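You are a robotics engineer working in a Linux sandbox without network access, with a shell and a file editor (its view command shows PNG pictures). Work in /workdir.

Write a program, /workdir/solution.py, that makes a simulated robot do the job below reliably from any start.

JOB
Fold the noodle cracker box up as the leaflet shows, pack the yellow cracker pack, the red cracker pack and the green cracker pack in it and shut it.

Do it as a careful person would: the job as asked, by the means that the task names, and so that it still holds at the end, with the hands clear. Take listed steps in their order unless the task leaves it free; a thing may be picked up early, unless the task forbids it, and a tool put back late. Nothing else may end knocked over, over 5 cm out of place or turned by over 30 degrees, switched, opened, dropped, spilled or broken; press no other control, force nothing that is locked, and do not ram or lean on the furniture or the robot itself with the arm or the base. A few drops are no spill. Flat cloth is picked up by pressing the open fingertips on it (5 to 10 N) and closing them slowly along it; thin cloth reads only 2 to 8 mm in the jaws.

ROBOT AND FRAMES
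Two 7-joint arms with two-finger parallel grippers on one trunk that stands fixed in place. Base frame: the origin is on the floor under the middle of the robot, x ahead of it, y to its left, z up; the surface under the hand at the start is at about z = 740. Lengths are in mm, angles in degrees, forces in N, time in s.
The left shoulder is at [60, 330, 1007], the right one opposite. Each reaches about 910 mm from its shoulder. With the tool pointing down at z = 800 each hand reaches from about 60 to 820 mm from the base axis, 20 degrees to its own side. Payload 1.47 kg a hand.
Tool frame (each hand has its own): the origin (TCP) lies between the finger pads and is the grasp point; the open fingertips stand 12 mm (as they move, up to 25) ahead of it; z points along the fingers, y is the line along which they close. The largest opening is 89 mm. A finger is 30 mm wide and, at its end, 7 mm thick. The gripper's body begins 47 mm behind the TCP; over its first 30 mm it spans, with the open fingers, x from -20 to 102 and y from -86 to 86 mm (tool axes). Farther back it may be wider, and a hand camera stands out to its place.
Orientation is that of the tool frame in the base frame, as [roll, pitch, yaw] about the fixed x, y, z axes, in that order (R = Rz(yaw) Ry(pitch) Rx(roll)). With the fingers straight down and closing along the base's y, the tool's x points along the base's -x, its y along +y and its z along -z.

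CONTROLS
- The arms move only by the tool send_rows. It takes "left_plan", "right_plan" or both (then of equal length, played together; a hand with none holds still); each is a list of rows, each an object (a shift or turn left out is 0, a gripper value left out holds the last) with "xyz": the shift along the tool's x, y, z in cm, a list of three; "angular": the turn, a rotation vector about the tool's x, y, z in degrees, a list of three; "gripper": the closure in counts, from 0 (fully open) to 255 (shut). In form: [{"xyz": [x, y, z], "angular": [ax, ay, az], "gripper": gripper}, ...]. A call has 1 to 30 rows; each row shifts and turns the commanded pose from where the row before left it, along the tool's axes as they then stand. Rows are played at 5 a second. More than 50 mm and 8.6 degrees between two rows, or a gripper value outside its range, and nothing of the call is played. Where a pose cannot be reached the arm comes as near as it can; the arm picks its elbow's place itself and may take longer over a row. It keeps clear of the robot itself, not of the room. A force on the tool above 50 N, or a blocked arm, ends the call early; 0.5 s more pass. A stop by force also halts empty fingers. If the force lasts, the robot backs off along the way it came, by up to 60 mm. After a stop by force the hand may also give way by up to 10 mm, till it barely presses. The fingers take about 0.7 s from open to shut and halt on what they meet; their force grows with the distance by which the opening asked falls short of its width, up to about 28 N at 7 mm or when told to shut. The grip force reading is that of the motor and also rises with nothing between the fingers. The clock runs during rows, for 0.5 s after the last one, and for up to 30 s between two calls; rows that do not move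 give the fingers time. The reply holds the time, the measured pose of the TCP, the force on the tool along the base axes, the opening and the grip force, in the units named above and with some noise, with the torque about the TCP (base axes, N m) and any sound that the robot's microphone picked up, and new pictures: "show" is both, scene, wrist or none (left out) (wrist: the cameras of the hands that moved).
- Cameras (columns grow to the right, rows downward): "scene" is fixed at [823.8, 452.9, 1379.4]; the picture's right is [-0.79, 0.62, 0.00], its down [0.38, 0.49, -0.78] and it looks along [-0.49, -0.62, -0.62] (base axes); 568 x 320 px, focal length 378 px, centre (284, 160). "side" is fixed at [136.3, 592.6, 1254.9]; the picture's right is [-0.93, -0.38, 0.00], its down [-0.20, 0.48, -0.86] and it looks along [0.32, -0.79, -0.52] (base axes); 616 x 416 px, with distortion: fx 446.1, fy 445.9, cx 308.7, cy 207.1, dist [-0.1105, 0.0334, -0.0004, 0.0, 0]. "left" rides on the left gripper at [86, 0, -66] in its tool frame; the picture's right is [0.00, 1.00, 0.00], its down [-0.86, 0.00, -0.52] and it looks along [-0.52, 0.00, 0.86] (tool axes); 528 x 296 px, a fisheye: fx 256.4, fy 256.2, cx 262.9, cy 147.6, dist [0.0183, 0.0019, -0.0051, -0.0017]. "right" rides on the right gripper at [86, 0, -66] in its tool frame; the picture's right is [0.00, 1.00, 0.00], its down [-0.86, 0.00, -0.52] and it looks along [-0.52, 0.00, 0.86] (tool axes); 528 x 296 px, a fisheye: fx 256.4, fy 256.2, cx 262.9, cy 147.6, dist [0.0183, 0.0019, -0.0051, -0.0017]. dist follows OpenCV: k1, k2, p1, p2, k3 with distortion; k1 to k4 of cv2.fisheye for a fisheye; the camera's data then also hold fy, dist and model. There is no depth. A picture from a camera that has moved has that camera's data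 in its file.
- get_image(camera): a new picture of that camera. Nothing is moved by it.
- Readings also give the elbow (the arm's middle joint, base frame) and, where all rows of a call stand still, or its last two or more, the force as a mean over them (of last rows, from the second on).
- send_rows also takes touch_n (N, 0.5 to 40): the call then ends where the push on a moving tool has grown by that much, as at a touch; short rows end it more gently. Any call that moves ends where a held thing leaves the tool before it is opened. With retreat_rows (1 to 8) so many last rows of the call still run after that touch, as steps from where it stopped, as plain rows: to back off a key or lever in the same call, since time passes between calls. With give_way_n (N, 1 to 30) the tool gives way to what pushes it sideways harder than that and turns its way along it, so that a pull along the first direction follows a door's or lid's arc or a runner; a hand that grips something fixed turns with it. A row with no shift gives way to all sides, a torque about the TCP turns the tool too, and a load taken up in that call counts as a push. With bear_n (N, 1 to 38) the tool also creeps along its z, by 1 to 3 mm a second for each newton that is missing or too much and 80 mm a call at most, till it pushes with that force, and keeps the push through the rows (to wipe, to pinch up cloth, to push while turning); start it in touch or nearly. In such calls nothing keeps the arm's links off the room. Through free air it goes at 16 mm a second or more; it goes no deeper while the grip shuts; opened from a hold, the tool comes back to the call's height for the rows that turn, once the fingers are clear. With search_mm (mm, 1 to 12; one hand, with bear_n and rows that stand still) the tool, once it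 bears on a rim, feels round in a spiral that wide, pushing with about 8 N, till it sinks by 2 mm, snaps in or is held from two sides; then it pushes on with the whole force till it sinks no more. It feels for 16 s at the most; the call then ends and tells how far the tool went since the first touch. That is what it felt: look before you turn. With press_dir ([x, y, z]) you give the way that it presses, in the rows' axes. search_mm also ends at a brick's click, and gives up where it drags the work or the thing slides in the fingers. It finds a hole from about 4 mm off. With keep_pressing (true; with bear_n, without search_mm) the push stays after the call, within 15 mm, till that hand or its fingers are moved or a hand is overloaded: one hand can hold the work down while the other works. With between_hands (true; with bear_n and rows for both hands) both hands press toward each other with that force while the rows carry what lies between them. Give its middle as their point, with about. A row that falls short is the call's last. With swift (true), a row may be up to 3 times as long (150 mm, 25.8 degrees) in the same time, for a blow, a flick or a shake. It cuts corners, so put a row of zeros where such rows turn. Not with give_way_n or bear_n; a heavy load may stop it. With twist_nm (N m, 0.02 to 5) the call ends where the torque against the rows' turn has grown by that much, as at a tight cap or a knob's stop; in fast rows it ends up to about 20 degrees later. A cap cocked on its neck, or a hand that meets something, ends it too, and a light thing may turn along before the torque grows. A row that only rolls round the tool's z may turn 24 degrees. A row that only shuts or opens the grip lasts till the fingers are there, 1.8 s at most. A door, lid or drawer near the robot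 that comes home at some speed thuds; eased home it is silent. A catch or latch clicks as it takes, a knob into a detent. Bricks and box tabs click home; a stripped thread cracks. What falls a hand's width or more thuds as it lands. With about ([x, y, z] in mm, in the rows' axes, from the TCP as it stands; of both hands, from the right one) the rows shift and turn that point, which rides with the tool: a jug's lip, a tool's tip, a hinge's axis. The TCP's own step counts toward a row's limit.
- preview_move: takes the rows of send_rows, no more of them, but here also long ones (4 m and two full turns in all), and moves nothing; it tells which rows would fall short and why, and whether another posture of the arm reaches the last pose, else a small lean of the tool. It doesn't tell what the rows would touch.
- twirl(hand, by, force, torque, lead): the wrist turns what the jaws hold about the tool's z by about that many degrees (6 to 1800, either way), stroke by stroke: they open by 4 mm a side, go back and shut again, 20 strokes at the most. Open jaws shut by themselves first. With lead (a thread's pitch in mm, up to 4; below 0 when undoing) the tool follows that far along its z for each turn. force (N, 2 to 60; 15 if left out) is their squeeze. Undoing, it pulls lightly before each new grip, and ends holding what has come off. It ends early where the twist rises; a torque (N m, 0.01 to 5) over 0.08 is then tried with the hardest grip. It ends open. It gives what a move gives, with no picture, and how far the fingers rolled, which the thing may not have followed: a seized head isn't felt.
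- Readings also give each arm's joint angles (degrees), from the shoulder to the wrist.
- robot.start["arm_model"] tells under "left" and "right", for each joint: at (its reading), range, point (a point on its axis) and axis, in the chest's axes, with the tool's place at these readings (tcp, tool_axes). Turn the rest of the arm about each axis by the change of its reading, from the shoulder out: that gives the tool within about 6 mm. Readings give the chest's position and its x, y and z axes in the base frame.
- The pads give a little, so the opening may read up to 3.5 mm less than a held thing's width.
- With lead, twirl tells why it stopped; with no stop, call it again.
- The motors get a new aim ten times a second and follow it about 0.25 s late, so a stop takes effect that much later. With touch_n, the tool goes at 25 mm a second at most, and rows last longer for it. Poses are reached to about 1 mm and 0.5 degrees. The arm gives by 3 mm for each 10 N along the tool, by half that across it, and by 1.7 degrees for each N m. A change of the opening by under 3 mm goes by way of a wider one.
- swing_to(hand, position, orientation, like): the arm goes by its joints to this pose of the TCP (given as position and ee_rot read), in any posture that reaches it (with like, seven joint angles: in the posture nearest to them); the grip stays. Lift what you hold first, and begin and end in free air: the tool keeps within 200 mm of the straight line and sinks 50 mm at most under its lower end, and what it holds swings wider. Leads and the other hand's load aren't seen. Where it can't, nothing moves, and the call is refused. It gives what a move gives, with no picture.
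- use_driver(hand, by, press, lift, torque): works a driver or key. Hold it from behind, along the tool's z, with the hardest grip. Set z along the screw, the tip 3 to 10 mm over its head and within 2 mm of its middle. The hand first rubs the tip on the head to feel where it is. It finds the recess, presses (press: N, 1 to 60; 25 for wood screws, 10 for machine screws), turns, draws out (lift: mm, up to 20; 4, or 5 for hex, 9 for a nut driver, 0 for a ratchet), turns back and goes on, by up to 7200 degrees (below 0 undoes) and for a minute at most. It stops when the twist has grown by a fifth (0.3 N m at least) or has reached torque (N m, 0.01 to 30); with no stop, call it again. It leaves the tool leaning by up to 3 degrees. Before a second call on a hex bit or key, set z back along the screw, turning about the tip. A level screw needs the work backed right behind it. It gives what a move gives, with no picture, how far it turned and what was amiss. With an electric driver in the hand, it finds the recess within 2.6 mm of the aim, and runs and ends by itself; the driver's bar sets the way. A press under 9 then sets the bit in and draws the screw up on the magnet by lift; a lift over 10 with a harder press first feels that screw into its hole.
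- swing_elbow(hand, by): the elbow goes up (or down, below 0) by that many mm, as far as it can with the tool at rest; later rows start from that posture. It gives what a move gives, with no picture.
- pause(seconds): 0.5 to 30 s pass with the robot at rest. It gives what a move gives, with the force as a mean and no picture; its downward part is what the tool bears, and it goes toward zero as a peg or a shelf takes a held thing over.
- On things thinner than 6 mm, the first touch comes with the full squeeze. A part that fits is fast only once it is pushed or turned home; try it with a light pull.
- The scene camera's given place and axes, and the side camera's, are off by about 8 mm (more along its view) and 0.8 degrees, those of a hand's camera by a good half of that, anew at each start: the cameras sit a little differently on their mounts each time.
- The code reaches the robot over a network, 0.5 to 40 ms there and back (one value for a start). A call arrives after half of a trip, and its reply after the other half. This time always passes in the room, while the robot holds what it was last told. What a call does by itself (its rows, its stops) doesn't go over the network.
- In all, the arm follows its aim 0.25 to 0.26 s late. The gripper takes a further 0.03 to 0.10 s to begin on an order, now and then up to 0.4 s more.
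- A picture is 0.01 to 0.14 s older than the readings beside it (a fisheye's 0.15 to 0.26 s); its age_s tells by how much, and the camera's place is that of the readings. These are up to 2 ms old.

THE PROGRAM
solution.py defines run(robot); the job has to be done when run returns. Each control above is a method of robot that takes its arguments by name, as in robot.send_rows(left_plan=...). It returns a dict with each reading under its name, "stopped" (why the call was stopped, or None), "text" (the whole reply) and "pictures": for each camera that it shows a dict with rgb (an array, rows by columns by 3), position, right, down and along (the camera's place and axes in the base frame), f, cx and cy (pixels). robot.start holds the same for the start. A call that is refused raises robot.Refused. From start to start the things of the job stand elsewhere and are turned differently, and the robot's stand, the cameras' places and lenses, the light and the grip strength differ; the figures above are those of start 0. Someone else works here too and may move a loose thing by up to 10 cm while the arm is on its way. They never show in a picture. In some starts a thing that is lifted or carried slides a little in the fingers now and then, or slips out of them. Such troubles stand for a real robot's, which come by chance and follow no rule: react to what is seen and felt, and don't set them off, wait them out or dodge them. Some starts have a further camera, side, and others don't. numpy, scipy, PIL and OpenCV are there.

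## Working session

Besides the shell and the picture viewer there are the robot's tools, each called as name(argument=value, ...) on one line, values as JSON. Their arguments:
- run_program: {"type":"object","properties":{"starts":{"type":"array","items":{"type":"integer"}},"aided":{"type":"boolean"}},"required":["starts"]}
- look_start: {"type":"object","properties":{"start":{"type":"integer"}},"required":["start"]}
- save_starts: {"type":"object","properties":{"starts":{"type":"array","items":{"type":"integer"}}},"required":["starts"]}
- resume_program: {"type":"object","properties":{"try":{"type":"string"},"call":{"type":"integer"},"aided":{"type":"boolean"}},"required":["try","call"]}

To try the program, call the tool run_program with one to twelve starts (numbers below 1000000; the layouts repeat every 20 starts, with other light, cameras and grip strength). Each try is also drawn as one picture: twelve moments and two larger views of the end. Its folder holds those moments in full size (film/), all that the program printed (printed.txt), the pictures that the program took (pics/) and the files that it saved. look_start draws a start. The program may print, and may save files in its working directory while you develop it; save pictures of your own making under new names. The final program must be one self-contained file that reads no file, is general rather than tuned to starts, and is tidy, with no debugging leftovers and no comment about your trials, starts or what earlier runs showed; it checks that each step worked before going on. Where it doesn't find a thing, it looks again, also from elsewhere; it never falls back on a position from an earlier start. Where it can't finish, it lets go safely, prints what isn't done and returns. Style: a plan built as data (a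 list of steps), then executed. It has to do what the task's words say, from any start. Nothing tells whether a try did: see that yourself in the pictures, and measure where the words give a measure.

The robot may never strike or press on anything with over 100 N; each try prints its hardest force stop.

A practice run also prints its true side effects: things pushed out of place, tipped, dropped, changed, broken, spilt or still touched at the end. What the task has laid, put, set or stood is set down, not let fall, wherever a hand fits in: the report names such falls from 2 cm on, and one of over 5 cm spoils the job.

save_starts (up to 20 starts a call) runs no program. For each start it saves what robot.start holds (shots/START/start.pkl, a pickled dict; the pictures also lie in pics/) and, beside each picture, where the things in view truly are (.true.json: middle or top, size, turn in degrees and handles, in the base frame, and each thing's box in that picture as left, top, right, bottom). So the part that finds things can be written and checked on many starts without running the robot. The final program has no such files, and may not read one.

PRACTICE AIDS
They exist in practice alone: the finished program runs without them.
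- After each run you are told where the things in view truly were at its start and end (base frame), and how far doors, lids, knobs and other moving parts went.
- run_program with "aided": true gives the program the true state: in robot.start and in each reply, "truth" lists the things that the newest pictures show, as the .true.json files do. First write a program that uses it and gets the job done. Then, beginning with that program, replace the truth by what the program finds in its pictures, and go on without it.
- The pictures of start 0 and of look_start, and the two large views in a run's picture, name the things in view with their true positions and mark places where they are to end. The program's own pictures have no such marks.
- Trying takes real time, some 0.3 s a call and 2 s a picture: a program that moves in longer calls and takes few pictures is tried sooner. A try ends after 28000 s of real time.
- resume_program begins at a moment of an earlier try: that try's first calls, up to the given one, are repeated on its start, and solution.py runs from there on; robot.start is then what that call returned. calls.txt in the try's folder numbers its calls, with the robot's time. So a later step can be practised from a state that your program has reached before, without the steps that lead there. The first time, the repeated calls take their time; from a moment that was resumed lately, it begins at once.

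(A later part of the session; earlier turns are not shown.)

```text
truly, parts that move: noodle cracker box right side turns from 90 (shut) to 0 (open) degrees: 0 at the start, 0 to 157.9 on the way, 90.6 at the end; noodle cracker box back wall turns from 90 (shut) to 0 (open) degrees: -0 at the start, -1.2 to 90.5 on the way, 90.1 at the end; noodle cracker box right back ear turns from 90 (shut) to 0 (open) degrees: 0 at the start, -69.2 to 165.1 on the way, 89.7 at the end; noodle cracker box front wall turns from 90 (shut) to 0 (open) degrees: -0 at the start, -0.1 to 90.7 on the way, 89.4 at the end; noodle cracker box right front ear turns from 90 (shut) to 0 (open) degrees: -0 at the start, -69.2 to 165.9 on the way, 89.6 at the end; noodle cracker box left side turns from 90 (shut) to 0 (open) degrees: 0 at the start, -0.1 to 157.7 on the way, 90.5 at the end; noodle cracker box wall top turns from 90 (shut) to 0 (open) degrees: -0 at the start, -0.5 to 91.2 on the way, 89.6 at the end; noodle cracker box lid turns from 90 (shut) to 0 (open) degrees: 0 at the start, -0.4 to 91.5 on the way, 91.4 at the end
The box is packed and shut.

start 226: the program ran to its end; ended at 1044 s after 725 calls; force stops 0; side effects: none; picture: runs/074_start226/film.png
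truly, at the start (base frame, mm): noodle cracker box middle [472.0, -82.0, 741.0], turned 170.0 degrees; yellow cracker pack middle [319.0, 173.0, 750.0], turned 17.0 degrees; noodle cracker box inside top [471.0, -83.0, 743.0], turned 170.0 degrees; red cracker pack middle [379.0, 285.0, 750.0], turned -4.0 degrees; green cracker pack middle [598.0, 301.0, 750.0], turned -51.0 degrees; noodle cracker box back wall middle [452.0, -191.0, 741.0], turned to -0.0 degrees (shut 90.0, open 0.0); noodle cracker box right side middle [348.0, -59.0, 741.0], turned to 0.0 degrees (shut 90.0, open 0.0); noodle cracker box right back ear middle [329.0, -168.0, 741.0], turned to 0.0 degrees (shut 90.0, open 0.0); noodle cracker box left side middle [595.0, -104.0, 741.0], turned to 0.0 degrees (shut 90.0, open 0.0); noodle cracker box front wall middle [492.0, 27.0, 741.0], turned to -0.0 degrees (shut 90.0, open 0.0); bamboo slat middle [405.0, 392.0, 756.0], turned 0.0 degrees; noodle cracker box left back ear middle [576.0, -213.0, 741.0], turned to 0.0 degrees (shut 90.0, open 0.0); noodle cracker box wall top middle [496.0, 54.0, 741.0], turned to -0.0 degrees (shut 90.0, open 0.0); noodle cracker box lid middle [433.0, -294.0, 741.0], turned to 0.0 degrees (shut 90.0, open 0.0); noodle cracker box inner wall middle [501.0, 81.0, 741.0], turned to -0.0 degrees (shut 90.0, open 0.0); noodle cracker box right front ear middle [368.0, 51.0, 741.0], turned to -0.0 degrees (shut 90.0, open 0.0)
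truly, at the end (base frame, mm): noodle cracker box middle [374.0, 78.0, 741.0], turned -174.0 degrees; yellow cracker pack middle [316.0, 69.0, 753.0], turned 98.0 degrees; noodle cracker box inside top [374.0, 76.0, 743.0], turned -174.0 degrees; red cracker pack middle [429.0, 81.0, 753.0], turned -87.0 degrees; green cracker pack middle [374.0, 75.0, 753.0], turned -84.0 degrees; noodle cracker box wall top middle [365.0, 161.0, 790.0], turned to 90.2 degrees (shut 90.0, open 0.0); noodle cracker box right lid wing middle [277.0, 65.0, 770.0], turned to 87.9 degrees (shut 90.0, open 0.0); noodle cracker box lid middle [374.0, 73.0, 789.0], turned to 90.3 degrees (shut 90.0, open 0.0); noodle cracker box right side middle [273.0, 67.0, 766.0], turned to 90.6 degrees (shut 90.0, open 0.0); noodle cracker box right front ear middle [293.0, 153.0, 765.0], turned to 89.6 degrees (shut 90.0, open 0.0); noodle cracker box lid flap middle [366.0, 151.0, 769.0], turned to 98.5 degrees (shut 90.0, open 0.0); noodle cracker box front wall middle [364.0, 164.0, 766.0], turned to 89.4 degrees (shut 90.0, open 0.0); noodle cracker box inner wall middle [365.0, 157.0, 766.0], turned to 89.0 degrees (shut 90.0, open 0.0); noodle cracker box right back ear middle [309.0, -13.0, 765.0], turned to 89.7 degrees (shut 90.0, open 0.0); noodle cracker box left front ear middle [437.0, 168.0, 765.0], turned to 89.6 degrees (shut 90.0, open 0.0); noodle cracker box back wall middle [383.0, -8.0, 766.0], turned to 90.2 degrees (shut 90.0, open 0.0)
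truly, parts that move: noodle cracker box back wall turns from 90 (shut) to 0 (open) degrees: -0 at the start, -1.3 to 90.5 on the way, 90.2 at the end; noodle cracker box right side turns from 90 (shut) to 0 (open) degrees: 0 at the start, 0 to 156.1 on the way, 90.6 at the end; noodle cracker box right back ear turns from 90 (shut) to 0 (open) degrees: 0 at the start, -63.3 to 164.6 on the way, 89.7 at the end; noodle cracker box left side turns from 90 (shut) to 0 (open) degrees: 0 at the start, 0 to 158.1 on the way, 90.4 at the end; noodle cracker box front wall turns from 90 (shut) to 0 (open) degrees: -0 at the start, -0.1 to 90.7 on the way, 89.4 at the end; noodle cracker box left back ear turns from 90 (shut) to 0 (open) degrees: 0 at the start, -69.5 to 166.9 on the way, 89.7 at the end; noodle cracker box wall top turns from 90 (shut) to 0 (open) degrees: -0 at the start, -0.5 to 91.8 on the way, 90.2 at the end; noodle cracker box lid turns from 90 (shut) to 0 (open) degrees: 0 at the start, -0.4 to 90.3 on the way, 90.3 at the end
The box is packed and shut.

start 227: the program ran to its end; ended at 1104 s after 780 calls; force stops 0; side effects: none; picture: runs/074_start227/film.png
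truly, at the start (base frame, mm): noodle cracker box middle [412.0, -139.0, 741.0], turned 169.0 degrees; yellow cracker pack middle [428.0, 85.0, 750.0], turned -17.0 degrees; noodle cracker box inside top [412.0, -141.0, 743.0], turned 169.0 degrees; red cracker pack middle [396.0, 205.0, 750.0], turned 39.0 degrees; green cracker pack middle [612.0, 215.0, 750.0], turned 131.0 degrees; bamboo slat middle [405.0, 292.0, 756.0], turned 0.0 degrees; noodle cracker box back wall middle [391.0, -248.0, 741.0], turned to -0.0 degrees (shut 90.0, open 0.0); noodle cracker box left side middle [535.0, -163.0, 741.0], turned to 0.0 degrees (shut 90.0, open 0.0); noodle cracker box left back ear middle [514.0, -271.0, 741.0], turned to 0.0 degrees (shut 90.0, open 0.0); bamboo slat middle [405.0, 346.0, 756.0], turned 0.0 degrees; noodle cracker box right side middle [289.0, -114.0, 741.0], turned to 0.0 degrees (shut 90.0, open 0.0); noodle cracker box inner wall middle [444.0, 23.0, 741.0], turned to -0.0 degrees (shut 90.0, open 0.0); noodle cracker box right back ear middle [268.0, -223.0, 741.0], turned to 0.0 degrees (shut 90.0, open 0.0); noodle cracker box front wall middle [434.0, -30.0, 741.0], turned to -0.0 degrees (shut 90.0, open 0.0); noodle cracker box lid middle [370.0, -351.0, 741.0], turned to 0.0 degrees (shut 90.0, open 0.0); dowel cap middle [550.0, 330.0, 749.0], turned 90.0 degrees
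truly, at the end (base frame, mm): noodle cracker box middle [376.0, 77.0, 741.0], turned -171.0 degrees; yellow cracker pack middle [322.0, 66.0, 753.0], turned -81.0 degrees; noodle cracker box inside top [376.0, 75.0, 743.0], turned -171.0 degrees; red cracker pack middle [432.0, 83.0, 753.0], turned 99.0 degrees; green cracker pack middle [376.0, 75.0, 753.0], turned 99.0 degrees; noodle cracker box wall top middle [363.0, 159.0, 790.0], turned to 89.4 degrees (shut 90.0, open 0.0); noodle cracker box right lid wing middle [279.0, 60.0, 770.0], turned to 87.9 degrees (shut 90.0, open 0.0); noodle cracker box lid middle [376.0, 72.0, 789.0], turned to 90.1 degrees (shut 90.0, open 0.0); noodle cracker box right side middle [275.0, 61.0, 766.0], turned to 90.2 degrees (shut 90.0, open 0.0); noodle cracker box right front ear middle [292.0, 148.0, 765.0], turned to 89.6 degrees (shut 90.0, open 0.0); noodle cracker box lid flap middle [365.0, 149.0, 769.0], turned to 100.6 degrees (shut 90.0, open 0.0); noodle cracker box front wall middle [363.0, 162.0, 766.0], turned to 89.4 degrees (shut 90.0, open 0.0); noodle cracker box inner wall middle [364.0, 155.0, 766.0], turned to 89.8 degrees (shut 90.0, open 0.0); noodle cracker box right back ear middle [315.0, -17.0, 765.0], turned to 89.8 degrees (shut 90.0, open 0.0); noodle cracker box left front ear middle [435.0, 170.0, 765.0], turned to 89.6 degrees (shut 90.0, open 0.0); noodle cracker box back wall middle [389.0, -9.0, 766.0], turned to 90.3 degrees (shut 90.0, open 0.0)
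truly, parts that move: noodle cracker box back wall turns from 90 (shut) to 0 (open) degrees: -0 at the start, -1.3 to 90.5 on the way, 90.3 at the end; noodle cracker box left side turns from 90 (shut) to 0 (open) degrees: 0 at the start, 0 to 157.8 on the way, 90.1 at the end; noodle cracker box left back ear turns from 90 (shut) to 0 (open) degrees: 0 at the start, -68.3 to 165.7 on the way, 89.8 at the end; noodle cracker box right side turns from 90 (shut) to 0 (open) degrees: 0 at the start, 0 to 157.2 on the way, 90.2 at the end; noodle cracker box inner wall turns from 90 (shut) to 0 (open) degrees: -0 at the start, -0 to 140.3 on the way, 89.8 at the end; noodle cracker box right back ear turns from 90 (shut) to 0 (open) degrees: 0 at the start, -66.7 to 164.8 on the way, 89.8 at the end; noodle cracker box front wall turns from 90 (shut) to 0 (open) degrees: -0 at the start, -0.1 to 90.7 on the way, 89.4 at the end; noodle cracker box lid turns from 90 (shut) to 0 (open) degrees: 0 at the start, -0.3 to 90.1 on the way, 90.1 at the end
The box is packed and shut.

start 230: the program ran to its end; ended at 1068 s after 745 calls; force stops 0; side effects: none; picture: runs/074_start230/film.png
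truly, at the start (base frame, mm): noodle cracker box middle [372.0, -185.0, 741.0], turned -170.0 degrees; yellow cracker pack middle [296.0, 74.0, 750.0], turned -15.0 degrees; noodle cracker box inside top [372.0, -187.0, 743.0], turned -170.0 degrees; red cracker pack middle [264.0, 200.0, 750.0], turned -85.0 degrees; green cracker pack middle [550.0, 171.0, 750.0], turned -65.0 degrees; noodle cracker box left back ear middle [514.0, -273.0, 741.0], turned to 0.0 degrees (shut 90.0, open 0.0); noodle cracker box left side middle [496.0, -164.0, 741.0], turned to 0.0 degrees (shut 90.0, open 0.0); noodle cracker box back wall middle [390.0, -294.0, 741.0], turned to -0.0 degrees (shut 90.0, open 0.0); noodle cracker box left lid wing middle [522.0, -382.0, 741.0], turned to 0.0 degrees (shut 90.0, open 0.0); box leaflet middle [715.0, -230.0, 873.0], turned -106.0 degrees; noodle cracker box lid middle [408.0, -398.0, 741.0], turned to 0.0 degrees (shut 90.0, open 0.0); noodle cracker box left front ear middle [477.0, -53.0, 741.0], turned to -0.0 degrees (shut 90.0, open 0.0); noodle cracker box front wall middle [353.0, -76.0, 741.0], turned to -0.0 degrees (shut 90.0, open 0.0); noodle cracker box right back ear middle [266.0, -315.0, 741.0], turned to 0.0 degrees (shut 90.0, open 0.0); noodle cracker box right side middle [248.0, -206.0, 741.0], turned to 0.0 degrees (shut 90.0, open 0.0); noodle cracker box wall top middle [349.0, -49.0, 741.0], turned to -0.0 degrees (shut 90.0, open 0.0)
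truly, at the end (base frame, mm): noodle cracker box middle [371.0, 81.0, 741.0], turned -174.0 degrees; yellow cracker pack middle [317.0, 74.0, 753.0], turned -84.0 degrees; noodle cracker box inside top [372.0, 79.0, 743.0], turned -174.0 degrees; red cracker pack middle [428.0, 85.0, 753.0], turned -86.0 degrees; green cracker pack middle [371.0, 80.0, 753.0], turned -84.0 degrees; noodle cracker box wall top middle [363.0, 164.0, 790.0], turned to 89.4 degrees (shut 90.0, open 0.0); noodle cracker box right lid wing middle [274.0, 70.0, 770.0], turned to 87.9 degrees (shut 90.0, open 0.0); noodle cracker box lid middle [372.0, 77.0, 789.0], turned to 90.1 degrees (shut 90.0, open 0.0); noodle cracker box right side middle [271.0, 71.0, 766.0], turned to 90.4 degrees (shut 90.0, open 0.0); noodle cracker box right front ear middle [291.0, 157.0, 765.0], turned to 89.6 degrees (shut 90.0, open 0.0); noodle cracker box lid flap middle [364.0, 154.0, 769.0], turned to 98.9 degrees (shut 90.0, open 0.0); noodle cracker box front wall middle [363.0, 168.0, 766.0], turned to 89.4 degrees (shut 90.0, open 0.0); noodle cracker box inner wall middle [363.0, 160.0, 766.0], turned to 89.8 degrees (shut 90.0, open 0.0); noodle cracker box right back ear middle [306.0, -9.0, 765.0], turned to 89.8 degrees (shut 90.0, open 0.0); noodle cracker box left front ear middle [435.0, 171.0, 765.0], turned to 89.6 degrees (shut 90.0, open 0.0); bamboo slat middle [355.0, 292.0, 756.0], turned 0.0 degrees
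truly, parts that move: noodle cracker box left back ear turns from 90 (shut) to 0 (open) degrees: 0 at the start, -68.6 to 165 on the way, 89.8 at the end; noodle cracker box left side turns from 90 (shut) to 0 (open) degrees: 0 at the start, 0 to 157.9 on the way, 90.3 at the end; noodle cracker box back wall turns from 90 (shut) to 0 (open) degrees: -0 at the start, -1.9 to 90.5 on the way, 90.3 at the end; noodle cracker box left lid wing turns from 90 (shut) to 0 (open) degrees: 0 at the start, -0.1 to 103.6 on the way, 87.9 at the end; noodle cracker box lid turns from 90 (shut) to 0 (open) degrees: 0 at the start, -0.5 to 90.1 on the way, 90.1 at the end; noodle cracker box left front ear turns from 90 (shut) to 0 (open) degrees: -0 at the start, -68.7 to 164.2 on the way, 89.6 at the end; noodle cracker box front wall turns from 90 (shut) to 0 (open) degrees: -0 at the start, -0.1 to 90.7 on the way, 89.4 at the end; noodle cracker box right back ear turns from 90 (shut) to 0 (open) degrees: 0 at the start, -61.5 to 167.3 on the way, 89.8 at the end
The box is packed and shut.

start 234: the program ran to its end; ended at 1111 s after 793 calls; force stops 0; side effects: none; picture: runs/074_start234/film.png
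truly, at the start (base frame, mm): noodle cracker box middle [487.0, -130.0, 741.0], turned 171.0 degrees; yellow cracker pack middle [330.0, 119.0, 750.0], turned -5.0 degrees; noodle cracker box inside top [486.0, -132.0, 743.0], turned 171.0 degrees; red cracker pack middle [374.0, 245.0, 750.0], turned 128.0 degrees; green cracker pack middle [598.0, 181.0, 750.0], turned -95.0 degrees; noodle cracker box right side middle [362.0, -112.0, 741.0], turned to 0.0 degrees (shut 90.0, open 0.0); noodle cracker box back wall middle [470.0, -240.0, 741.0], turned to -0.0 degrees (shut 90.0, open 0.0); noodle cracker box right back ear middle [346.0, -221.0, 741.0], turned to 0.0 degrees (shut 90.0, open 0.0); noodle cracker box front wall middle [503.0, -21.0, 741.0], turned to -0.0 degrees (shut 90.0, open 0.0); noodle cracker box right front ear middle [379.0, -1.0, 741.0], turned to -0.0 degrees (shut 90.0, open 0.0); noodle cracker box wall top middle [507.0, 6.0, 741.0], turned to -0.0 degrees (shut 90.0, open 0.0); noodle cracker box left side middle [611.0, -149.0, 741.0], turned to 0.0 degrees (shut 90.0, open 0.0); noodle cracker box left back ear middle [594.0, -258.0, 741.0], turned to 0.0 degrees (shut 90.0, open 0.0); noodle cracker box lid middle [455.0, -344.0, 741.0], turned to 0.0 degrees (shut 90.0, open 0.0); noodle cracker box inner wall middle [511.0, 33.0, 741.0], turned to -0.0 degrees (shut 90.0, open 0.0); noodle cracker box right lid wing middle [340.0, -330.0, 741.0], turned to 0.0 degrees (shut 90.0, open 0.0)
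truly, at the end (base frame, mm): noodle cracker box middle [371.0, 82.0, 741.0], turned -174.0 degrees; yellow cracker pack middle [314.0, 75.0, 753.0], turned 96.0 degrees; noodle cracker box inside top [372.0, 80.0, 743.0], turned -174.0 degrees; red cracker pack middle [426.0, 85.0, 753.0], turned 92.0 degrees; green cracker pack middle [371.0, 79.0, 753.0], turned -84.0 degrees; noodle cracker box wall top middle [363.0, 165.0, 790.0], turned to 89.6 degrees (shut 90.0, open 0.0); noodle cracker box right lid wing middle [274.0, 71.0, 770.0], turned to 87.8 degrees (shut 90.0, open 0.0); noodle cracker box lid middle [372.0, 77.0, 789.0], turned to 90.3 degrees (shut 90.0, open 0.0); noodle cracker box right side middle [270.0, 72.0, 766.0], turned to 90.2 degrees (shut 90.0, open 0.0); noodle cracker box right front ear middle [291.0, 158.0, 765.0], turned to 89.6 degrees (shut 90.0, open 0.0); noodle cracker box lid flap middle [364.0, 155.0, 769.0], turned to 99.1 degrees (shut 90.0, open 0.0); noodle cracker box front wall middle [363.0, 168.0, 766.0], turned to 89.4 degrees (shut 90.0, open 0.0); noodle cracker box inner wall middle [364.0, 161.0, 766.0], turned to 89.5 degrees (shut 90.0, open 0.0); noodle cracker box right back ear middle [305.0, -8.0, 765.0], turned to 89.7 degrees (shut 90.0, open 0.0); noodle cracker box left front ear middle [435.0, 172.0, 766.0], turned to 89.6 degrees (shut 90.0, open 0.0); noodle cracker box back wall middle [380.0, -4.0, 766.0], turned to 90.2 degrees (shut 90.0, open 0.0)
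truly, parts that move: noodle cracker box right side turns from 90 (shut) to 0 (open) degrees: 0 at the start, 0 to 158 on the way, 90.2 at the end; noodle cracker box back wall turns from 90 (shut) to 0 (open) degrees: -0 at the start, -1 to 90.5 on the way, 90.2 at the end; noodle cracker box right back ear turns from 90 (shut) to 0 (open) degrees: 0 at the start, -69.4 to 164.6 on the way, 89.7 at the end; noodle cracker box front wall turns from 90 (shut) to 0 (open) degrees: -0 at the start, -0.1 to 90.7 on the way, 89.4 at the end; noodle cracker box right front ear turns from 90 (shut) to 0 (open) degrees: -0 at the start, -69.4 to 167.3 on the way, 89.6 at the end; noodle cracker box wall top turns from 90 (shut) to 0 (open) degrees: -0 at the start, -0.4 to 91.2 on the way, 89.6 at the end; noodle cracker box left side turns from 90 (shut) to 0 (open) degrees: 0 at the start, -0.1 to 157.8 on the way, 90 at the end; noodle cracker box left back ear turns from 90 (shut) to 0 (open) degrees: 0 at the start, -68.7 to 166.8 on the way, 89.7 at the end
Could not pack the red pack: stopped in row 14 (left hand): the held thing left the tool; the commanded pose is now the measured one.
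Could not pack the green pack: stopped in row 12 (left hand): the held thing left the tool; the commanded pose is now the measured one.
The box is packed and shut.

start 237: the program ran to its end; ended at 1077 s after 743 calls; force stops 0; side effects: none; picture: runs/074_start237/film.png
truly, at the start (base frame, mm): noodle cracker box middle [403.0, -192.0, 741.0], turned -166.0 degrees; yellow cracker pack middle [418.0, 78.0, 750.0], turned 178.0 degrees; noodle cracker box inside top [403.0, -193.0, 743.0], turned -166.0 degrees; red cracker pack middle [353.0, 172.0, 750.0], turned -6.0 degrees; green cracker pack middle [571.0, 149.0, 750.0], turned 103.0 degrees; bamboo slat middle [405.0, 292.0, 756.0], turned 0.0 degrees; dowel cap middle [550.0, 330.0, 749.0], turned 90.0 degrees; bamboo slat middle [405.0, 346.0, 756.0], turned 0.0 degrees; dowel cap middle [605.0, 330.0, 749.0], turned 90.0 degrees; noodle cracker box back wall middle [429.0, -299.0, 741.0], turned to -0.0 degrees (shut 90.0, open 0.0); dowel cap middle [550.0, 385.0, 749.0], turned 90.0 degrees; bamboo slat middle [405.0, 400.0, 756.0], turned 0.0 degrees; noodle cracker box left side middle [525.0, -162.0, 741.0], turned to 0.0 degrees (shut 90.0, open 0.0); noodle cracker box right side middle [281.0, -221.0, 741.0], turned to 0.0 degrees (shut 90.0, open 0.0); noodle cracker box front wall middle [376.0, -84.0, 741.0], turned to -0.0 degrees (shut 90.0, open 0.0); dowel cap middle [605.0, 385.0, 749.0], turned 90.0 degrees
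truly, at the end (base frame, mm): noodle cracker box middle [374.0, 80.0, 741.0], turned -174.0 degrees; yellow cracker pack middle [318.0, 72.0, 753.0], turned -80.0 degrees; noodle cracker box inside top [374.0, 78.0, 743.0], turned -174.0 degrees; red cracker pack middle [430.0, 85.0, 753.0], turned 97.0 degrees; green cracker pack middle [374.0, 78.0, 753.0], turned 97.0 degrees; noodle cracker box wall top middle [365.0, 163.0, 790.0], turned to 89.3 degrees (shut 90.0, open 0.0); noodle cracker box right lid wing middle [277.0, 67.0, 770.0], turned to 87.9 degrees (shut 90.0, open 0.0); noodle cracker box lid middle [375.0, 75.0, 789.0], turned to 90.3 degrees (shut 90.0, open 0.0); noodle cracker box right side middle [273.0, 69.0, 766.0], turned to 90.5 degrees (shut 90.0, open 0.0); noodle cracker box right front ear middle [293.0, 155.0, 765.0], turned to 89.6 degrees (shut 90.0, open 0.0); noodle cracker box front wall middle [364.0, 166.0, 766.0], turned to 89.4 degrees (shut 90.0, open 0.0); noodle cracker box lid flap middle [366.0, 153.0, 768.0], turned to 98.9 degrees (shut 90.0, open 0.0); noodle cracker box right back ear middle [310.0, -11.0, 765.0], turned to 89.7 degrees (shut 90.0, open 0.0); noodle cracker box inner wall middle [365.0, 159.0, 766.0], turned to 89.8 degrees (shut 90.0, open 0.0); noodle cracker box left front ear middle [436.0, 171.0, 765.0], turned to 89.6 degrees (shut 90.0, open 0.0); noodle cracker box back wall middle [384.0, -6.0, 766.0], turned to 90.2 degrees (shut 90.0, open 0.0)
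truly, parts that move: noodle cracker box back wall turns from 90 (shut) to 0 (open) degrees: -0 at the start, -1 to 90.5 on the way, 90.2 at the end; noodle cracker box left side turns from 90 (shut) to 0 (open) degrees: 0 at the start, 0 to 157.9 on the way, 90.7 at the end; noodle cracker box right side turns from 90 (shut) to 0 (open) degrees: 0 at the start, 0 to 157.8 on the way, 90.5 at the end; noodle cracker box front wall turns from 90 (shut) to 0 (open) degrees: -0 at the start, -0.1 to 90.7 on the way, 89.4 at the end; noodle cracker box left back ear turns from 90 (shut) to 0 (open) degrees: 0 at the start, -68.6 to 164.5 on the way, 89.7 at the end; noodle cracker box right back ear turns from 90 (shut) to 0 (open) degrees: 0 at the start, -68.6 to 165 on the way, 89.7 at the end; noodle cracker box wall top turns from 90 (shut) to 0 (open) degrees: -0 at the start, -0.3 to 90.8 on the way, 89.3 at the end; noodle cracker box left front ear turns from 90 (shut) to 0 (open) degrees: -0 at the start, -68.7 to 164.3 on the way, 89.6 at the end
The box is packed and shut.

start 231: the program ran to its end; ended at 1157 s after 805 calls; force stops 0; side effects: none; picture: runs/074_start231/film.png
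truly, at the start (base frame, mm): noodle cracker box middle [437.0, -174.0, 741.0], turned 170.0 degrees; yellow cracker pack middle [398.0, 75.0, 750.0], turned -178.0 degrees; noodle cracker box inside top [436.0, -176.0, 743.0], turned 170.0 degrees; red cracker pack middle [385.0, 222.0, 750.0], turned 165.0 degrees; green cracker pack middle [568.0, 142.0, 750.0], turned 18.0 degrees; box leaflet middle [770.0, -293.0, 873.0], turned -105.0 degrees; noodle cracker box left back ear middle [541.0, -304.0, 741.0], turned to 0.0 degrees (shut 90.0, open 0.0); noodle cracker box left side middle [561.0, -196.0, 741.0], turned to 0.0 degrees (shut 90.0, open 0.0); bamboo slat middle [405.0, 292.0, 756.0], turned 0.0 degrees; dowel cap middle [550.0, 330.0, 749.0], turned 90.0 degrees; noodle cracker box left lid wing middle [513.0, -410.0, 741.0], turned to 0.0 degrees (shut 90.0, open 0.0); bamboo slat middle [405.0, 346.0, 756.0], turned 0.0 degrees; noodle cracker box back wall middle [418.0, -283.0, 741.0], turned to -0.0 degrees (shut 90.0, open 0.0); dowel cap middle [605.0, 330.0, 749.0], turned 90.0 degrees; dowel cap middle [550.0, 385.0, 749.0], turned 90.0 degrees; noodle cracker box left front ear middle [580.0, -85.0, 741.0], turned to -0.0 degrees (shut 90.0, open 0.0)
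truly, at the end (base frame, mm): noodle cracker box middle [374.0, 88.0, 741.0], turned -175.0 degrees; yellow cracker pack middle [319.0, 69.0, 753.0], turned -85.0 degrees; noodle cracker box inside top [374.0, 86.0, 743.0], turned -175.0 degrees; red cracker pack middle [431.0, 80.0, 753.0], turned 95.0 degrees; green cracker pack middle [375.0, 78.0, 753.0], turned 95.0 degrees; noodle cracker box lid middle [375.0, 80.0, 811.0], turned to 74.1 degrees (shut 90.0, open 0.0); noodle cracker box lid flap middle [367.0, 161.0, 813.0], turned to 98.0 degrees (shut 90.0, open 0.0); noodle cracker box inner wall middle [366.0, 180.0, 789.0], turned to 77.6 degrees (shut 90.0, open 0.0); noodle cracker box wall top middle [363.0, 204.0, 782.0], turned to 43.1 degrees (shut 90.0, open 0.0); noodle cracker box right lid wing middle [277.0, 79.0, 794.0], turned to 86.8 degrees (shut 90.0, open 0.0); noodle cracker box left lid wing middle [472.0, 97.0, 794.0], turned to 86.8 degrees (shut 90.0, open 0.0); noodle cracker box front wall middle [365.0, 189.0, 760.0], turned to 51.1 degrees (shut 90.0, open 0.0); noodle cracker box right front ear middle [294.0, 164.0, 766.0], turned to 90.2 degrees (shut 90.0, open 0.0); noodle cracker box left front ear middle [439.0, 177.0, 766.0], turned to 89.8 degrees (shut 90.0, open 0.0); noodle cracker box right side middle [272.0, 78.0, 766.0], turned to 88.4 degrees (shut 90.0, open 0.0); bamboo slat middle [405.0, 292.0, 756.0], turned 0.0 degrees
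truly, parts that move: noodle cracker box left back ear turns from 90 (shut) to 0 (open) degrees: 0 at the start, -64.1 to 165.1 on the way, 89.9 at the end; noodle cracker box left side turns from 90 (shut) to 0 (open) degrees: 0 at the start, 0 to 156.6 on the way, 88.3 at the end; noodle cracker box left lid wing turns from 90 (shut) to 0 (open) degrees: 0 at the start, 0 to 104.8 on the way, 86.8 at the end; noodle cracker box back wall turns from 90 (shut) to 0 (open) degrees: -0 at the start, -1 to 90.5 on the way, 90.5 at the end; noodle cracker box left front ear turns from 90 (shut) to 0 (open) degrees: -0 at the start, -64.1 to 164.7 on the way, 89.8 at the end; noodle cracker box lid turns from 90 (shut) to 0 (open) degrees: 0 at the start, -0.3 to 74.2 on the way, 74.1 at the end; noodle cracker box front wall turns from 90 (shut) to 0 (open) degrees: -0 at the start, -0.1 to 90.6 on the way, 51.1 at the end; noodle cracker box wall top turns from 90 (shut) to 0 (open) degrees: -0 at the start, -0.8 to 83.4 on the way, 43.1 at the end
Could not pack the yellow pack: the yellow pack lay too close to the box.
Could not shut the lid with its wings and flap inside: something keeps the lid from shutting.
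Could not shut the lid with its wings and flap inside: a pose is out of reach.
Could not shut the lid with its wings and flap inside: a pose is out of reach.
Could not shut the lid with its wings and flap inside: a pose is out of reach.
Not done: shut the lid with its wings and flap inside; press the front wall firm; see that the box has stayed shut.

start 222: the program ran to its end; ended at 1078 s after 750 calls; force stops 0; side effects: none; picture: runs/074_start222/film.png
truly, at the start (base frame, mm): noodle cracker box middle [431.0, -72.0, 741.0], turned -174.0 degrees; yellow cracker pack middle [332.0, 180.0, 750.0], turned -6.0 degrees; noodle cracker box inside top [431.0, -74.0, 743.0], turned -174.0 degrees; red cracker pack middle [356.0, 298.0, 750.0], turned -158.0 degrees; green cracker pack middle [537.0, 256.0, 750.0], turned 62.0 degrees; noodle cracker box back wall middle [443.0, -182.0, 741.0], turned to -0.0 degrees (shut 90.0, open 0.0); noodle cracker box left back ear middle [567.0, -168.0, 741.0], turned to 0.0 degrees (shut 90.0, open 0.0); noodle cracker box left side middle [556.0, -58.0, 741.0], turned to 0.0 degrees (shut 90.0, open 0.0); noodle cracker box right back ear middle [318.0, -195.0, 741.0], turned to 0.0 degrees (shut 90.0, open 0.0); noodle cracker box right side middle [306.0, -85.0, 741.0], turned to 0.0 degrees (shut 90.0, open 0.0); noodle cracker box lid middle [454.0, -287.0, 741.0], turned to 0.0 degrees (shut 90.0, open 0.0); noodle cracker box front wall middle [419.0, 38.0, 741.0], turned to -0.0 degrees (shut 90.0, open 0.0); box leaflet middle [712.0, -77.0, 873.0], turned -93.0 degrees; noodle cracker box left lid wing middle [569.0, -278.0, 741.0], turned to 0.0 degrees (shut 90.0, open 0.0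); noodle cracker box wall top middle [416.0, 65.0, 741.0], turned to -0.0 degrees (shut 90.0, open 0.0); noodle cracker box right lid wing middle [340.0, -303.0, 741.0], turned to 0.0 degrees (shut 90.0, open 0.0)
truly, at the end (base frame, mm): noodle cracker box middle [373.0, 84.0, 741.0], turned -173.0 degrees; yellow cracker pack middle [317.0, 76.0, 753.0], turned 99.0 degrees; noodle cracker box inside top [373.0, 82.0, 743.0], turned -173.0 degrees; red cracker pack middle [427.0, 90.0, 753.0], turned -85.0 degrees; green cracker pack middle [374.0, 85.0, 753.0], turned 97.0 degrees; noodle cracker box wall top middle [363.0, 167.0, 790.0], turned to 89.7 degrees (shut 90.0, open 0.0); noodle cracker box right lid wing middle [276.0, 71.0, 770.0], turned to 87.9 degrees (shut 90.0, open 0.0); noodle cracker box lid middle [374.0, 79.0, 789.0], turned to 90.2 degrees (shut 90.0, open 0.0); noodle cracker box right side middle [273.0, 72.0, 766.0], turned to 90.6 degrees (shut 90.0, open 0.0); noodle cracker box right front ear middle [292.0, 158.0, 765.0], turned to 89.6 degrees (shut 90.0, open 0.0); noodle cracker box lid flap middle [364.0, 157.0, 769.0], turned to 99.6 degrees (shut 90.0, open 0.0); noodle cracker box front wall middle [363.0, 170.0, 766.0], turned to 89.4 degrees (shut 90.0, open 0.0); noodle cracker box inner wall middle [364.0, 163.0, 766.0], turned to 89.4 degrees (shut 90.0, open 0.0); noodle cracker box right back ear middle [309.0, -8.0, 765.0], turned to 89.8 degrees (shut 90.0, open 0.0); noodle cracker box left front ear middle [435.0, 175.0, 765.0], turned to 89.6 degrees (shut 90.0, open 0.0); noodle cracker box back wall middle [383.0, -2.0, 766.0], turned to 90.3 degrees (shut 90.0, open 0.0)
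truly, parts that move: noodle cracker box back wall turns from 90 (shut) to 0 (open) degrees: -0 at the start, -1.5 to 90.5 on the way, 90.3 at the end; noodle cracker box left back ear turns from 90 (shut) to 0 (open) degrees: 0 at the start, -70.9 to 165.2 on the way, 89.8 at the end; noodle cracker box left side turns from 90 (shut) to 0 (open) degrees: 0 at the start, 0 to 158.5 on the way, 90.5 at the end; noodle cracker box right back ear turns from 90 (shut) to 0 (open) degrees: 0 at the start, -66.7 to 167.1 on the way, 89.8 at the end; noodle cracker box right side turns from 90 (shut) to 0 (open) degrees: 0 at the start, 0 to 157.2 on the way, 90.6 at the end; noodle cracker box lid turns from 90 (shut) to 0 (open) degrees: 0 at the start, -0.3 to 90.3 on the way, 90.2 at the end; noodle cracker box front wall turns from 90 (shut) to 0 (open) degrees: -0 at the start, -0.1 to 90.7 on the way, 89.4 at the end; noodle cracker box left lid wing turns from 90 (shut) to 0 (open) degrees: 0 at the start, 0 to 104.1 on the way, 87.9 at the end
The box is packed and shut.

start 238: the program ran to its end; ended at 1109 s after 799 calls; force stops 0; side effects: none; picture: runs/074_start238/film.png
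truly, at the start (base frame, mm): noodle cracker box middle [442.0, -292.0, 741.0], turned 148.0 degrees; yellow cracker pack middle [344.0, 33.0, 750.0], turned 25.0 degrees; noodle cracker box inside top [441.0, -293.0, 743.0], turned 148.0 degrees; red cracker pack middle [386.0, 220.0, 750.0], turned 4.0 degrees; green cracker pack middle [566.0, -1.0, 750.0], turned -86.0 degrees; noodle cracker box left back ear middle [490.0, -451.0, 741.0], turned to 0.0 degrees (shut 90.0, open 0.0); noodle cracker box left side middle [549.0, -358.0, 741.0], turned to 0.0 degrees (shut 90.0, open 0.0); noodle cracker box back wall middle [383.0, -386.0, 741.0], turned to -0.0 degrees (shut 90.0, open 0.0); noodle cracker box left lid wing middle [425.0, -539.0, 741.0], turned to 0.0 degrees (shut 90.0, open 0.0); noodle cracker box left front ear middle [608.0, -262.0, 741.0], turned to -0.0 degrees (shut 90.0, open 0.0); noodle cracker box lid middle [328.0, -476.0, 741.0], turned to -0.0 degrees (shut 90.0, open 0.0); noodle cracker box front wall middle [500.0, -197.0, 741.0], turned to -0.0 degrees (shut 90.0, open 0.0); bamboo slat middle [405.0, 292.0, 756.0], turned 0.0 degrees; noodle cracker box wall top middle [514.0, -174.0, 741.0], turned to -0.0 degrees (shut 90.0, open 0.0); noodle cracker box right back ear middle [277.0, -319.0, 741.0], turned to 0.0 degrees (shut 90.0, open 0.0); noodle cracker box right side middle [335.0, -226.0, 741.0], turned to 0.0 degrees (shut 90.0, open 0.0)
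truly, at the end (base frame, mm): noodle cracker box middle [371.0, 77.0, 741.0], turned -173.0 degrees; yellow cracker pack middle [316.0, 67.0, 753.0], turned 100.0 degrees; noodle cracker box inside top [371.0, 75.0, 743.0], turned -173.0 degrees; red cracker pack middle [426.0, 79.0, 753.0], turned 95.0 degrees; green cracker pack middle [370.0, 78.0, 753.0], turned -83.0 degrees; noodle cracker box wall top middle [361.0, 160.0, 790.0], turned to 89.7 degrees (shut 90.0, open 0.0); noodle cracker box right lid wing middle [274.0, 64.0, 770.0], turned to 87.9 degrees (shut 90.0, open 0.0); noodle cracker box lid middle [372.0, 72.0, 789.0], turned to 90.2 degrees (shut 90.0, open 0.0); noodle cracker box right side middle [271.0, 65.0, 766.0], turned to 90.5 degrees (shut 90.0, open 0.0); noodle cracker box lid flap middle [363.0, 150.0, 769.0], turned to 98.4 degrees (shut 90.0, open 0.0); noodle cracker box front wall middle [361.0, 163.0, 766.0], turned to 89.4 degrees (shut 90.0, open 0.0); noodle cracker box right front ear middle [290.0, 151.0, 765.0], turned to 89.6 degrees (shut 90.0, open 0.0); noodle cracker box inner wall middle [362.0, 156.0, 766.0], turned to 89.4 degrees (shut 90.0, open 0.0); noodle cracker box left front ear middle [433.0, 168.0, 765.0], turned to 89.6 degrees (shut 90.0, open 0.0); bamboo slat middle [405.0, 292.0, 756.0], turned 0.0 degrees; noodle cracker box back wall middle [381.0, -9.0, 766.0], turned to 90.3 degrees (shut 90.0, open 0.0)
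truly, parts that move: noodle cracker box left back ear turns from 90 (shut) to 0 (open) degrees: 0 at the start, -68 to 165.1 on the way, 89.8 at the end; noodle cracker box left side turns from 90 (shut) to 0 (open) degrees: 0 at the start, 0 to 157.7 on the way, 90.3 at the end; noodle cracker box back wall turns from 90 (shut) to 0 (open) degrees: -0 at the start, -0.7 to 90.5 on the way, 90.3 at the end; noodle cracker box left lid wing turns from 90 (shut) to 0 (open) degrees: 0 at the start, 0 to 103.8 on the way, 87.9 at the end; noodle cracker box left front ear turns from 90 (shut) to 0 (open) degrees: -0 at the start, -68.1 to 166.6 on the way, 89.6 at the end; noodle cracker box lid turns from 90 (shut) to 0 (open) degrees: -0 at the start, -0.3 to 90.2 on the way, 90.2 at the end; noodle cracker box front wall turns from 90 (shut) to 0 (open) degrees: -0 at the start, -0.1 to 90.7 on the way, 89.4 at the end; noodle cracker box wall top turns from 90 (shut) to 0 (open) degrees: -0 at the start, -0.3 to 91.3 on the way, 89.7 at the end
The box is packed and shut.

start 236: the program ran to its end; ended at 1071 s after 756 calls; force stops 0; side effects: none; picture: runs/074_start236/film.png
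truly, at the start (base frame, mm): noodle cracker box middle [454.0, -158.0, 741.0], turned -159.0 degrees; yellow cracker pack middle [389.0, 67.0, 750.0], turned -162.0 degrees; noodle cracker box inside top [455.0, -160.0, 743.0], turned -159.0 degrees; red cracker pack middle [371.0, 185.0, 750.0], turned 14.0 degrees; green cracker pack middle [663.0, 73.0, 750.0], turned -121.0 degrees; noodle cracker box right back ear middle [376.0, -306.0, 741.0], turned to 0.0 degrees (shut 90.0, open 0.0); noodle cracker box right side middle [337.0, -203.0, 741.0], turned to 0.0 degrees (shut 90.0, open 0.0); noodle cracker box back wall middle [493.0, -262.0, 741.0], turned to -0.0 degrees (shut 90.0, open 0.0); bamboo slat middle [405.0, 292.0, 756.0], turned 0.0 degrees; noodle cracker box inner wall middle [396.0, -4.0, 741.0], turned to -0.0 degrees (shut 90.0, open 0.0); noodle cracker box right lid wing middle [424.0, -404.0, 741.0], turned to 0.0 degrees (shut 90.0, open 0.0); noodle cracker box right front ear middle [297.0, -97.0, 741.0], turned to -0.0 degrees (shut 90.0, open 0.0); noodle cracker box wall top middle [406.0, -29.0, 741.0], turned to -0.0 degrees (shut 90.0, open 0.0); noodle cracker box left front ear middle [532.0, -9.0, 741.0], turned to -0.0 degrees (shut 90.0, open 0.0); noodle cracker box lid middle [531.0, -361.0, 741.0], turned to 0.0 degrees (shut 90.0, open 0.0); noodle cracker box front wall middle [415.0, -55.0, 741.0], turned to -0.0 degrees (shut 90.0, open 0.0)
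truly, at the end (base frame, mm): noodle cracker box middle [376.0, 80.0, 741.0], turned -174.0 degrees; yellow cracker pack middle [324.0, 71.0, 753.0], turned -81.0 degrees; noodle cracker box inside top [376.0, 78.0, 743.0], turned -174.0 degrees; red cracker pack middle [431.0, 84.0, 753.0], turned 97.0 degrees; green cracker pack middle [377.0, 77.0, 753.0], turned -82.0 degrees; noodle cracker box wall top middle [367.0, 163.0, 790.0], turned to 89.2 degrees (shut 90.0, open 0.0); noodle cracker box right lid wing middle [279.0, 67.0, 770.0], turned to 87.9 degrees (shut 90.0, open 0.0); noodle cracker box lid middle [376.0, 75.0, 788.0], turned to 90.6 degrees (shut 90.0, open 0.0); noodle cracker box right side middle [275.0, 68.0, 766.0], turned to 90.5 degrees (shut 90.0, open 0.0); noodle cracker box right front ear middle [295.0, 155.0, 765.0], turned to 89.6 degrees (shut 90.0, open 0.0); noodle cracker box front wall middle [366.0, 166.0, 766.0], turned to 89.4 degrees (shut 90.0, open 0.0); noodle cracker box inner wall middle [367.0, 159.0, 766.0], turned to 90.0 degrees (shut 90.0, open 0.0); noodle cracker box lid flap middle [368.0, 152.0, 768.0], turned to 100.0 degrees (shut 90.0, open 0.0); noodle cracker box right back ear middle [311.0, -11.0, 765.0], turned to 89.8 degrees (shut 90.0, open 0.0); noodle cracker box left front ear middle [438.0, 170.0, 765.0], turned to 89.6 degrees (shut 90.0, open 0.0); noodle cracker box back wall middle [385.0, -6.0, 766.0], turned to 90.3 degrees (shut 90.0, open 0.0)
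truly, parts that move: noodle cracker box right back ear turns from 90 (shut) to 0 (open) degrees: 0 at the start, -70.5 to 166.2 on the way, 89.8 at the end; noodle cracker box right side turns from 90 (shut) to 0 (open) degrees: 0 at the start, 0 to 158.3 on the way, 90.5 at the end; noodle cracker box back wall turns from 90 (shut) to 0 (open) degrees: -0 at the start, -1.2 to 90.5 on the way, 90.3 at the end; noodle cracker box inner wall turns from 90 (shut) to 0 (open) degrees: -0 at the start, -0 to 141.1 on the way, 90 at the end; noodle cracker box right lid wing turns from 90 (shut) to 0 (open) degrees: 0 at the start, 0 to 105.4 on the way, 87.9 at the end; noodle cracker box right front ear turns from 90 (shut) to 0 (open) degrees: -0 at the start, -70.5 to 164.7 on the way, 89.6 at the end; noodle cracker box wall top turns from 90 (shut) to 0 (open) degrees: -0 at the start, -0.3 to 90.7 on the way, 89.2 at the end; noodle cracker box left front ear turns from 90 (shut) to 0 (open) degrees: -0 at the start, -69.2 to 170.4 on the way, 89.6 at the end
The box is packed and shut.
```

View /workdir/runs/074_start231/film.png

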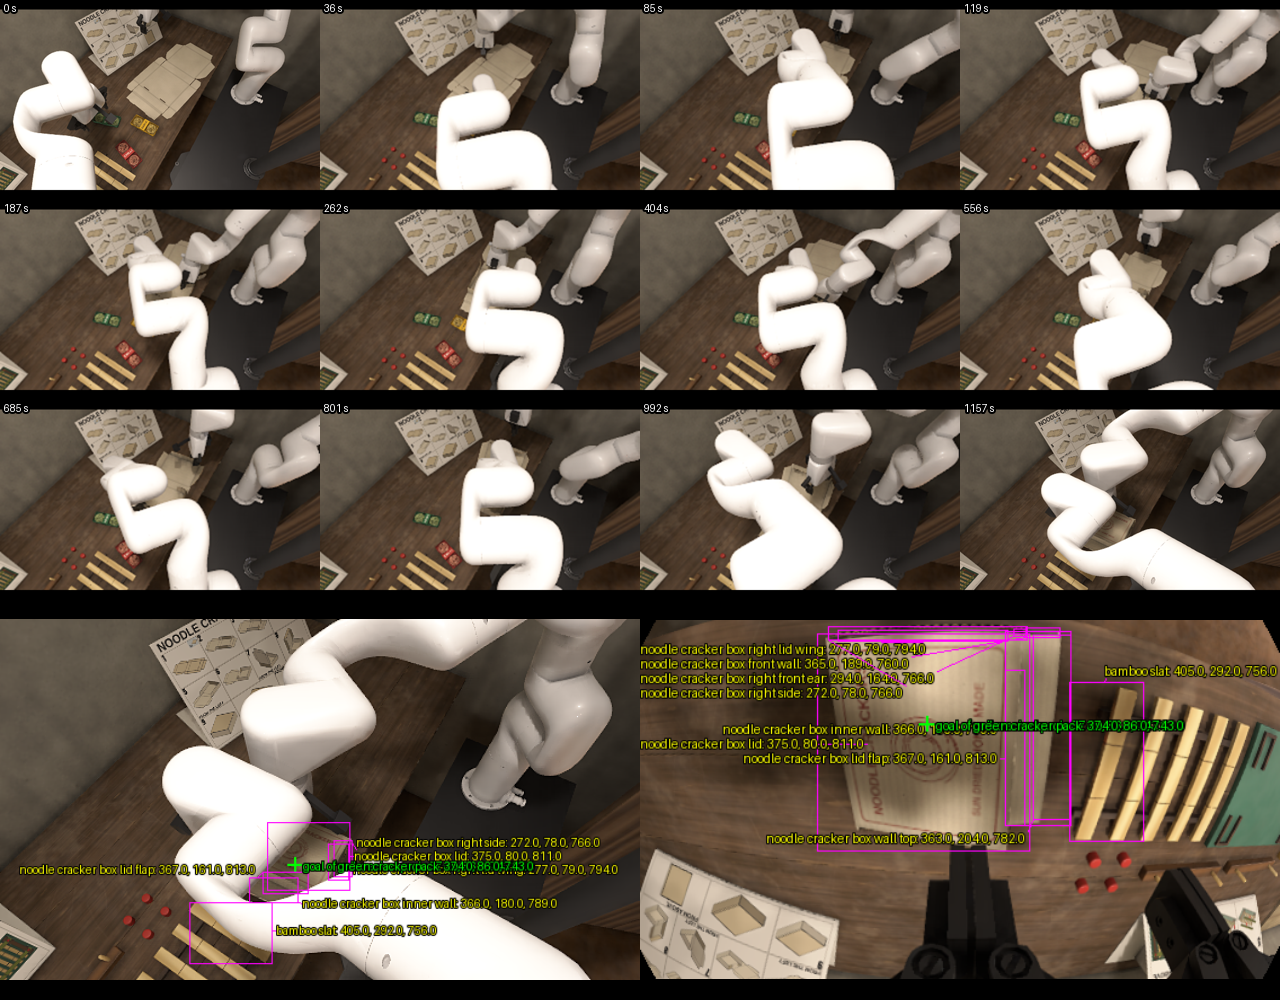

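```bash
cd /workdir && cp -r src src_074; ls runs/074_start231/pics/*.png | xargs -n1 basename | tr '\n' ' '; grep -n -E "get_image|pause|swing" runs/074_start231/calls.txt | awk '{print $1,$2,$4}' | sed 's/^[0-9]*://' | tr '\n' ';'; cat dev/vt.py
```

```text
000_left.png 000_right.png 000_scene.png 000_side.png 009_right.png 016_right.png 019_right.png 023_right.png 025_left.png 027_left.png 046_right.png 049_right.png 053_right.png 056_right.png 060_right.png 066_left.png 070_left.png 073_left.png 077_left.png 093_right.png 113_right.png 136_right.png 152_left.png 171_left.png 195_left.png 209_left.png 220_left.png 222_left.png 232_left.png 234_left.png 251_left.png 271_left.png 273_left.png 281_left.png 283_left.png 344_left.png 350_left.png 356_left.png 365_left.png 368_left.png 376_right.png 386_right.png 388_right.png 397_right.png 411_right.png 428_right.png 443_right.png 458_right.png 476_right.png 491_right.png 507_right.png 522_right.png 540_right.png 547_left.png 558_right.png 588_right.png 594_left.png 598_left.png 600_left.png 603_left.png 605_left.png 607_left.png 614_left.png 623_left.png 627_left.png 631_left.png 635_left.png 637_left.png 646_left.png 654_left.png 659_left.png 661_left.png 663_left.png 672_left.png 680_left.png 685_left.png 688_left.png 695_left.png 700_left.png 704_left.png 706_left.png 714_left.png 723_left.png 727_left.png 730_left.png 745_left.png 748_left.png 759_left.png 762_left.png 767_left.png 777_left.png 785_right.png 801_right.png 817_left.png 825_right.png 834_left.png 843_right.png 857_left.png 865_right.png 2 2.6 swing_elbow;3 4.2 swing_to;5 6.8 swing_elbow;6 8.8 swing_to;8 9.7 get_image;13 17.5 get_image;16 21.2 get_image;19 25.2 get_image;21 26.5 get_image;23 28.4 get_image;38 49.3 get_image;41 51.1 get_image;44 54.7 get_image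;47 57.8 get_image;50 61.0 get_image;55 69.7 get_image;58 73.1 get_image;61 76.7 get_image;64 80.0 get_image;69 88.5 swing_elbow;77 99.8 get_image;94 115.7 get_image;106 135.3 pause;113 142.8 get_image;127 163.8 get_image;144 181.4 get_image;158 203.2 pause;165 210.8 get_image;178 230.7 get_image;187 249.1 get_image;189 252.2 get_image;198 270.7 get_image;200 273.2 get_image;216 288.8 get_image;229 306.3 pause;234 311.2 get_image;236 312.8 get_image;243 324.5 get_image;245 326.1 get_image;282 387.0 swing_elbow;295 403.8 pause;302 412.7 get_image;308 422.0 get_image;313 430.8 get_image;322 442.5 get_image;325 445.1 get_image;332 454.9 get_image;341 473.4 get_image;343 476.4 get_image;352 494.0 get_image;365 517.8 get_image;381 533.1 get_image;396 548.4 get_image;410 569.5 get_image;427 586.2 get_image;442 602.0 get_image;457 625.2 get_image;472 640.3 get_image;484 659.0 pause;489 663.9 get_image;496 673.6 get_image;501 680.9 swing_elbow;505 688.2 swing_elbow;506 688.2 get_image;508 691.5 swing_elbow;510 693.6 swing_elbow;524 708.8 pause;533 723.9 swing_to;535 724.8 get_image;541 737.8 get_image;545 744.4 get_image;547 745.8 get_image;550 747.8 get_image;552 749.0 get_image;554 750.4 get_image;560 760.3 get_image;569 772.0 get_image;573 776.0 get_image;577 781.9 get_image;581 788.5 get_image;583 789.8 get_image;591 801.0 get_image;599 810.0 get_image;604 817.1 get_image;606 819.4 get_image;608 820.7 get_image;617 833.6 get_image;625 842.8 get_image;629 848.7 get_image;632 852.5 get_image;639 860.0 get_image;644 867.0 get_image;648 873.3 get_image;650 874.7 get_image;658 887.5 get_image;666 896.6 get_image;670 902.5 get_image;673 906.9 get_image;688 929.6 get_image;691 933.5 get_image;701 947.4 get_image;704 951.8 get_image;709 958.8 get_image;719 973.1 get_image;727 985.8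 get_image;742 1025.2 get_image;752 1048.2 swing_elbow;755 1052.4 swing_elbow;757 1053.9 get_image;765 1072.5 get_image;774 1089.7 get_image;782 1108.5 get_image;796 1136.8 get_image;804 1153.3 get_image;import sys,pickle,glob,time
exec(''.join(open('/workdir/src/'+f).read() for f in ('a_geom.py','b_model.py','c_vision.py')))
np.set_printoptions(suppress=True,precision=2,linewidth=200)
def load(run):
    "views of runs/<run>: dicts with view, F (believed frame), T (true frame), tf (true folds)"
    out=pickle.load(open(glob.glob(f'/workdir/runs/{run}')[0]+'/log.pkl','rb'))['views']
    for i,d in enumerate(out):
        p=dict(d['picture']); p['rgb']=cv2.imdecode(p['rgb'],1); d['view']=View(d['hand'],p,d['blobs'],d['mount']); d['i']=i; d['run']=run
        d['F']=Frame(*d['frame']); d['T']=d['tframe'] and Frame(*d['tframe'][:2],d['frame'][2],d['tframe'][3]); d['tf']={**d['folds'],**d['tfolds']}
    return out
def draw(v,fr,folds,sc=1.5,text='',dots=True):
    im=cv2.resize(v.picture['rgb'],None,fx=sc,fy=sc,interpolation=cv2.INTER_CUBIC)
    e=match_edges(v,fr,folds,2.5)
    for p,o,k,u in zip(e.pixels,e.offsets,e.found,e.outer) if dots else (): cv2.circle(im,tuple(int(round(a*4)) for a in (p+0.5)*sc-0.5),5,((0,255,0) if u else (0,200,255)) if abs(o)<1.5 and k else (255,0,0) if u else (255,0,255),-1,cv2.LINE_AA,2)
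    cv2.putText(im,text,(5,18),0,0.6,(0,255,255),2)
    return im
def sheet(ims,k=2):
    while len(ims)%k: ims.append(ims[0]*0)
    cv2.imwrite('/workdir/pics/v.png',np.vstack([np.hstack(ims[i:i+k]) for i in range(0,len(ims),k)])[...,::-1])
def show(*items,sc=1.4,k=2,dots=True):
    ims=[]; C={}
    for run,i in items:
        d=C.setdefault(run,None) or load(run); C[run]=d; d=d[i]
        f=fit_box([d['view']],d['T'],d['tf'],{},reaches=(4,2.5,2.5))
        ims.append(draw(d['view'],f.frame,d['tf'],sc,f'{run} V{i}',dots))
    sheet(ims,k)
```

```bash
cd /workdir && cat > dev/sheet.py <<'EOF'
import sys,glob,cv2,numpy as np
run,k,sc=sys.argv[1],int(sys.argv[2]),float(sys.argv[3])
ims=[]
for n in sys.argv[4:]:
    f=glob.glob(f'/workdir/runs/{run}/pics/{int(n):03d}_*.png')[0]
    im=cv2.resize(cv2.imread(f),None,fx=sc,fy=sc,interpolation=cv2.INTER_CUBIC); cv2.putText(im,n,(5,18),0,0.6,(0,255,255),2); ims.append(im)
while len(ims)%k: ims.append(ims[0]*0)
cv2.imwrite('/workdir/pics/v.png',np.vstack([np.hstack(ims[i:i+k]) for i in range(0,len(ims),k)]))
EOF
python3 dev/sheet.py 074_start231 3 0.9 344 356 368 547 594 614 623 654 714 745 767 777
```

```text
(no output)
```

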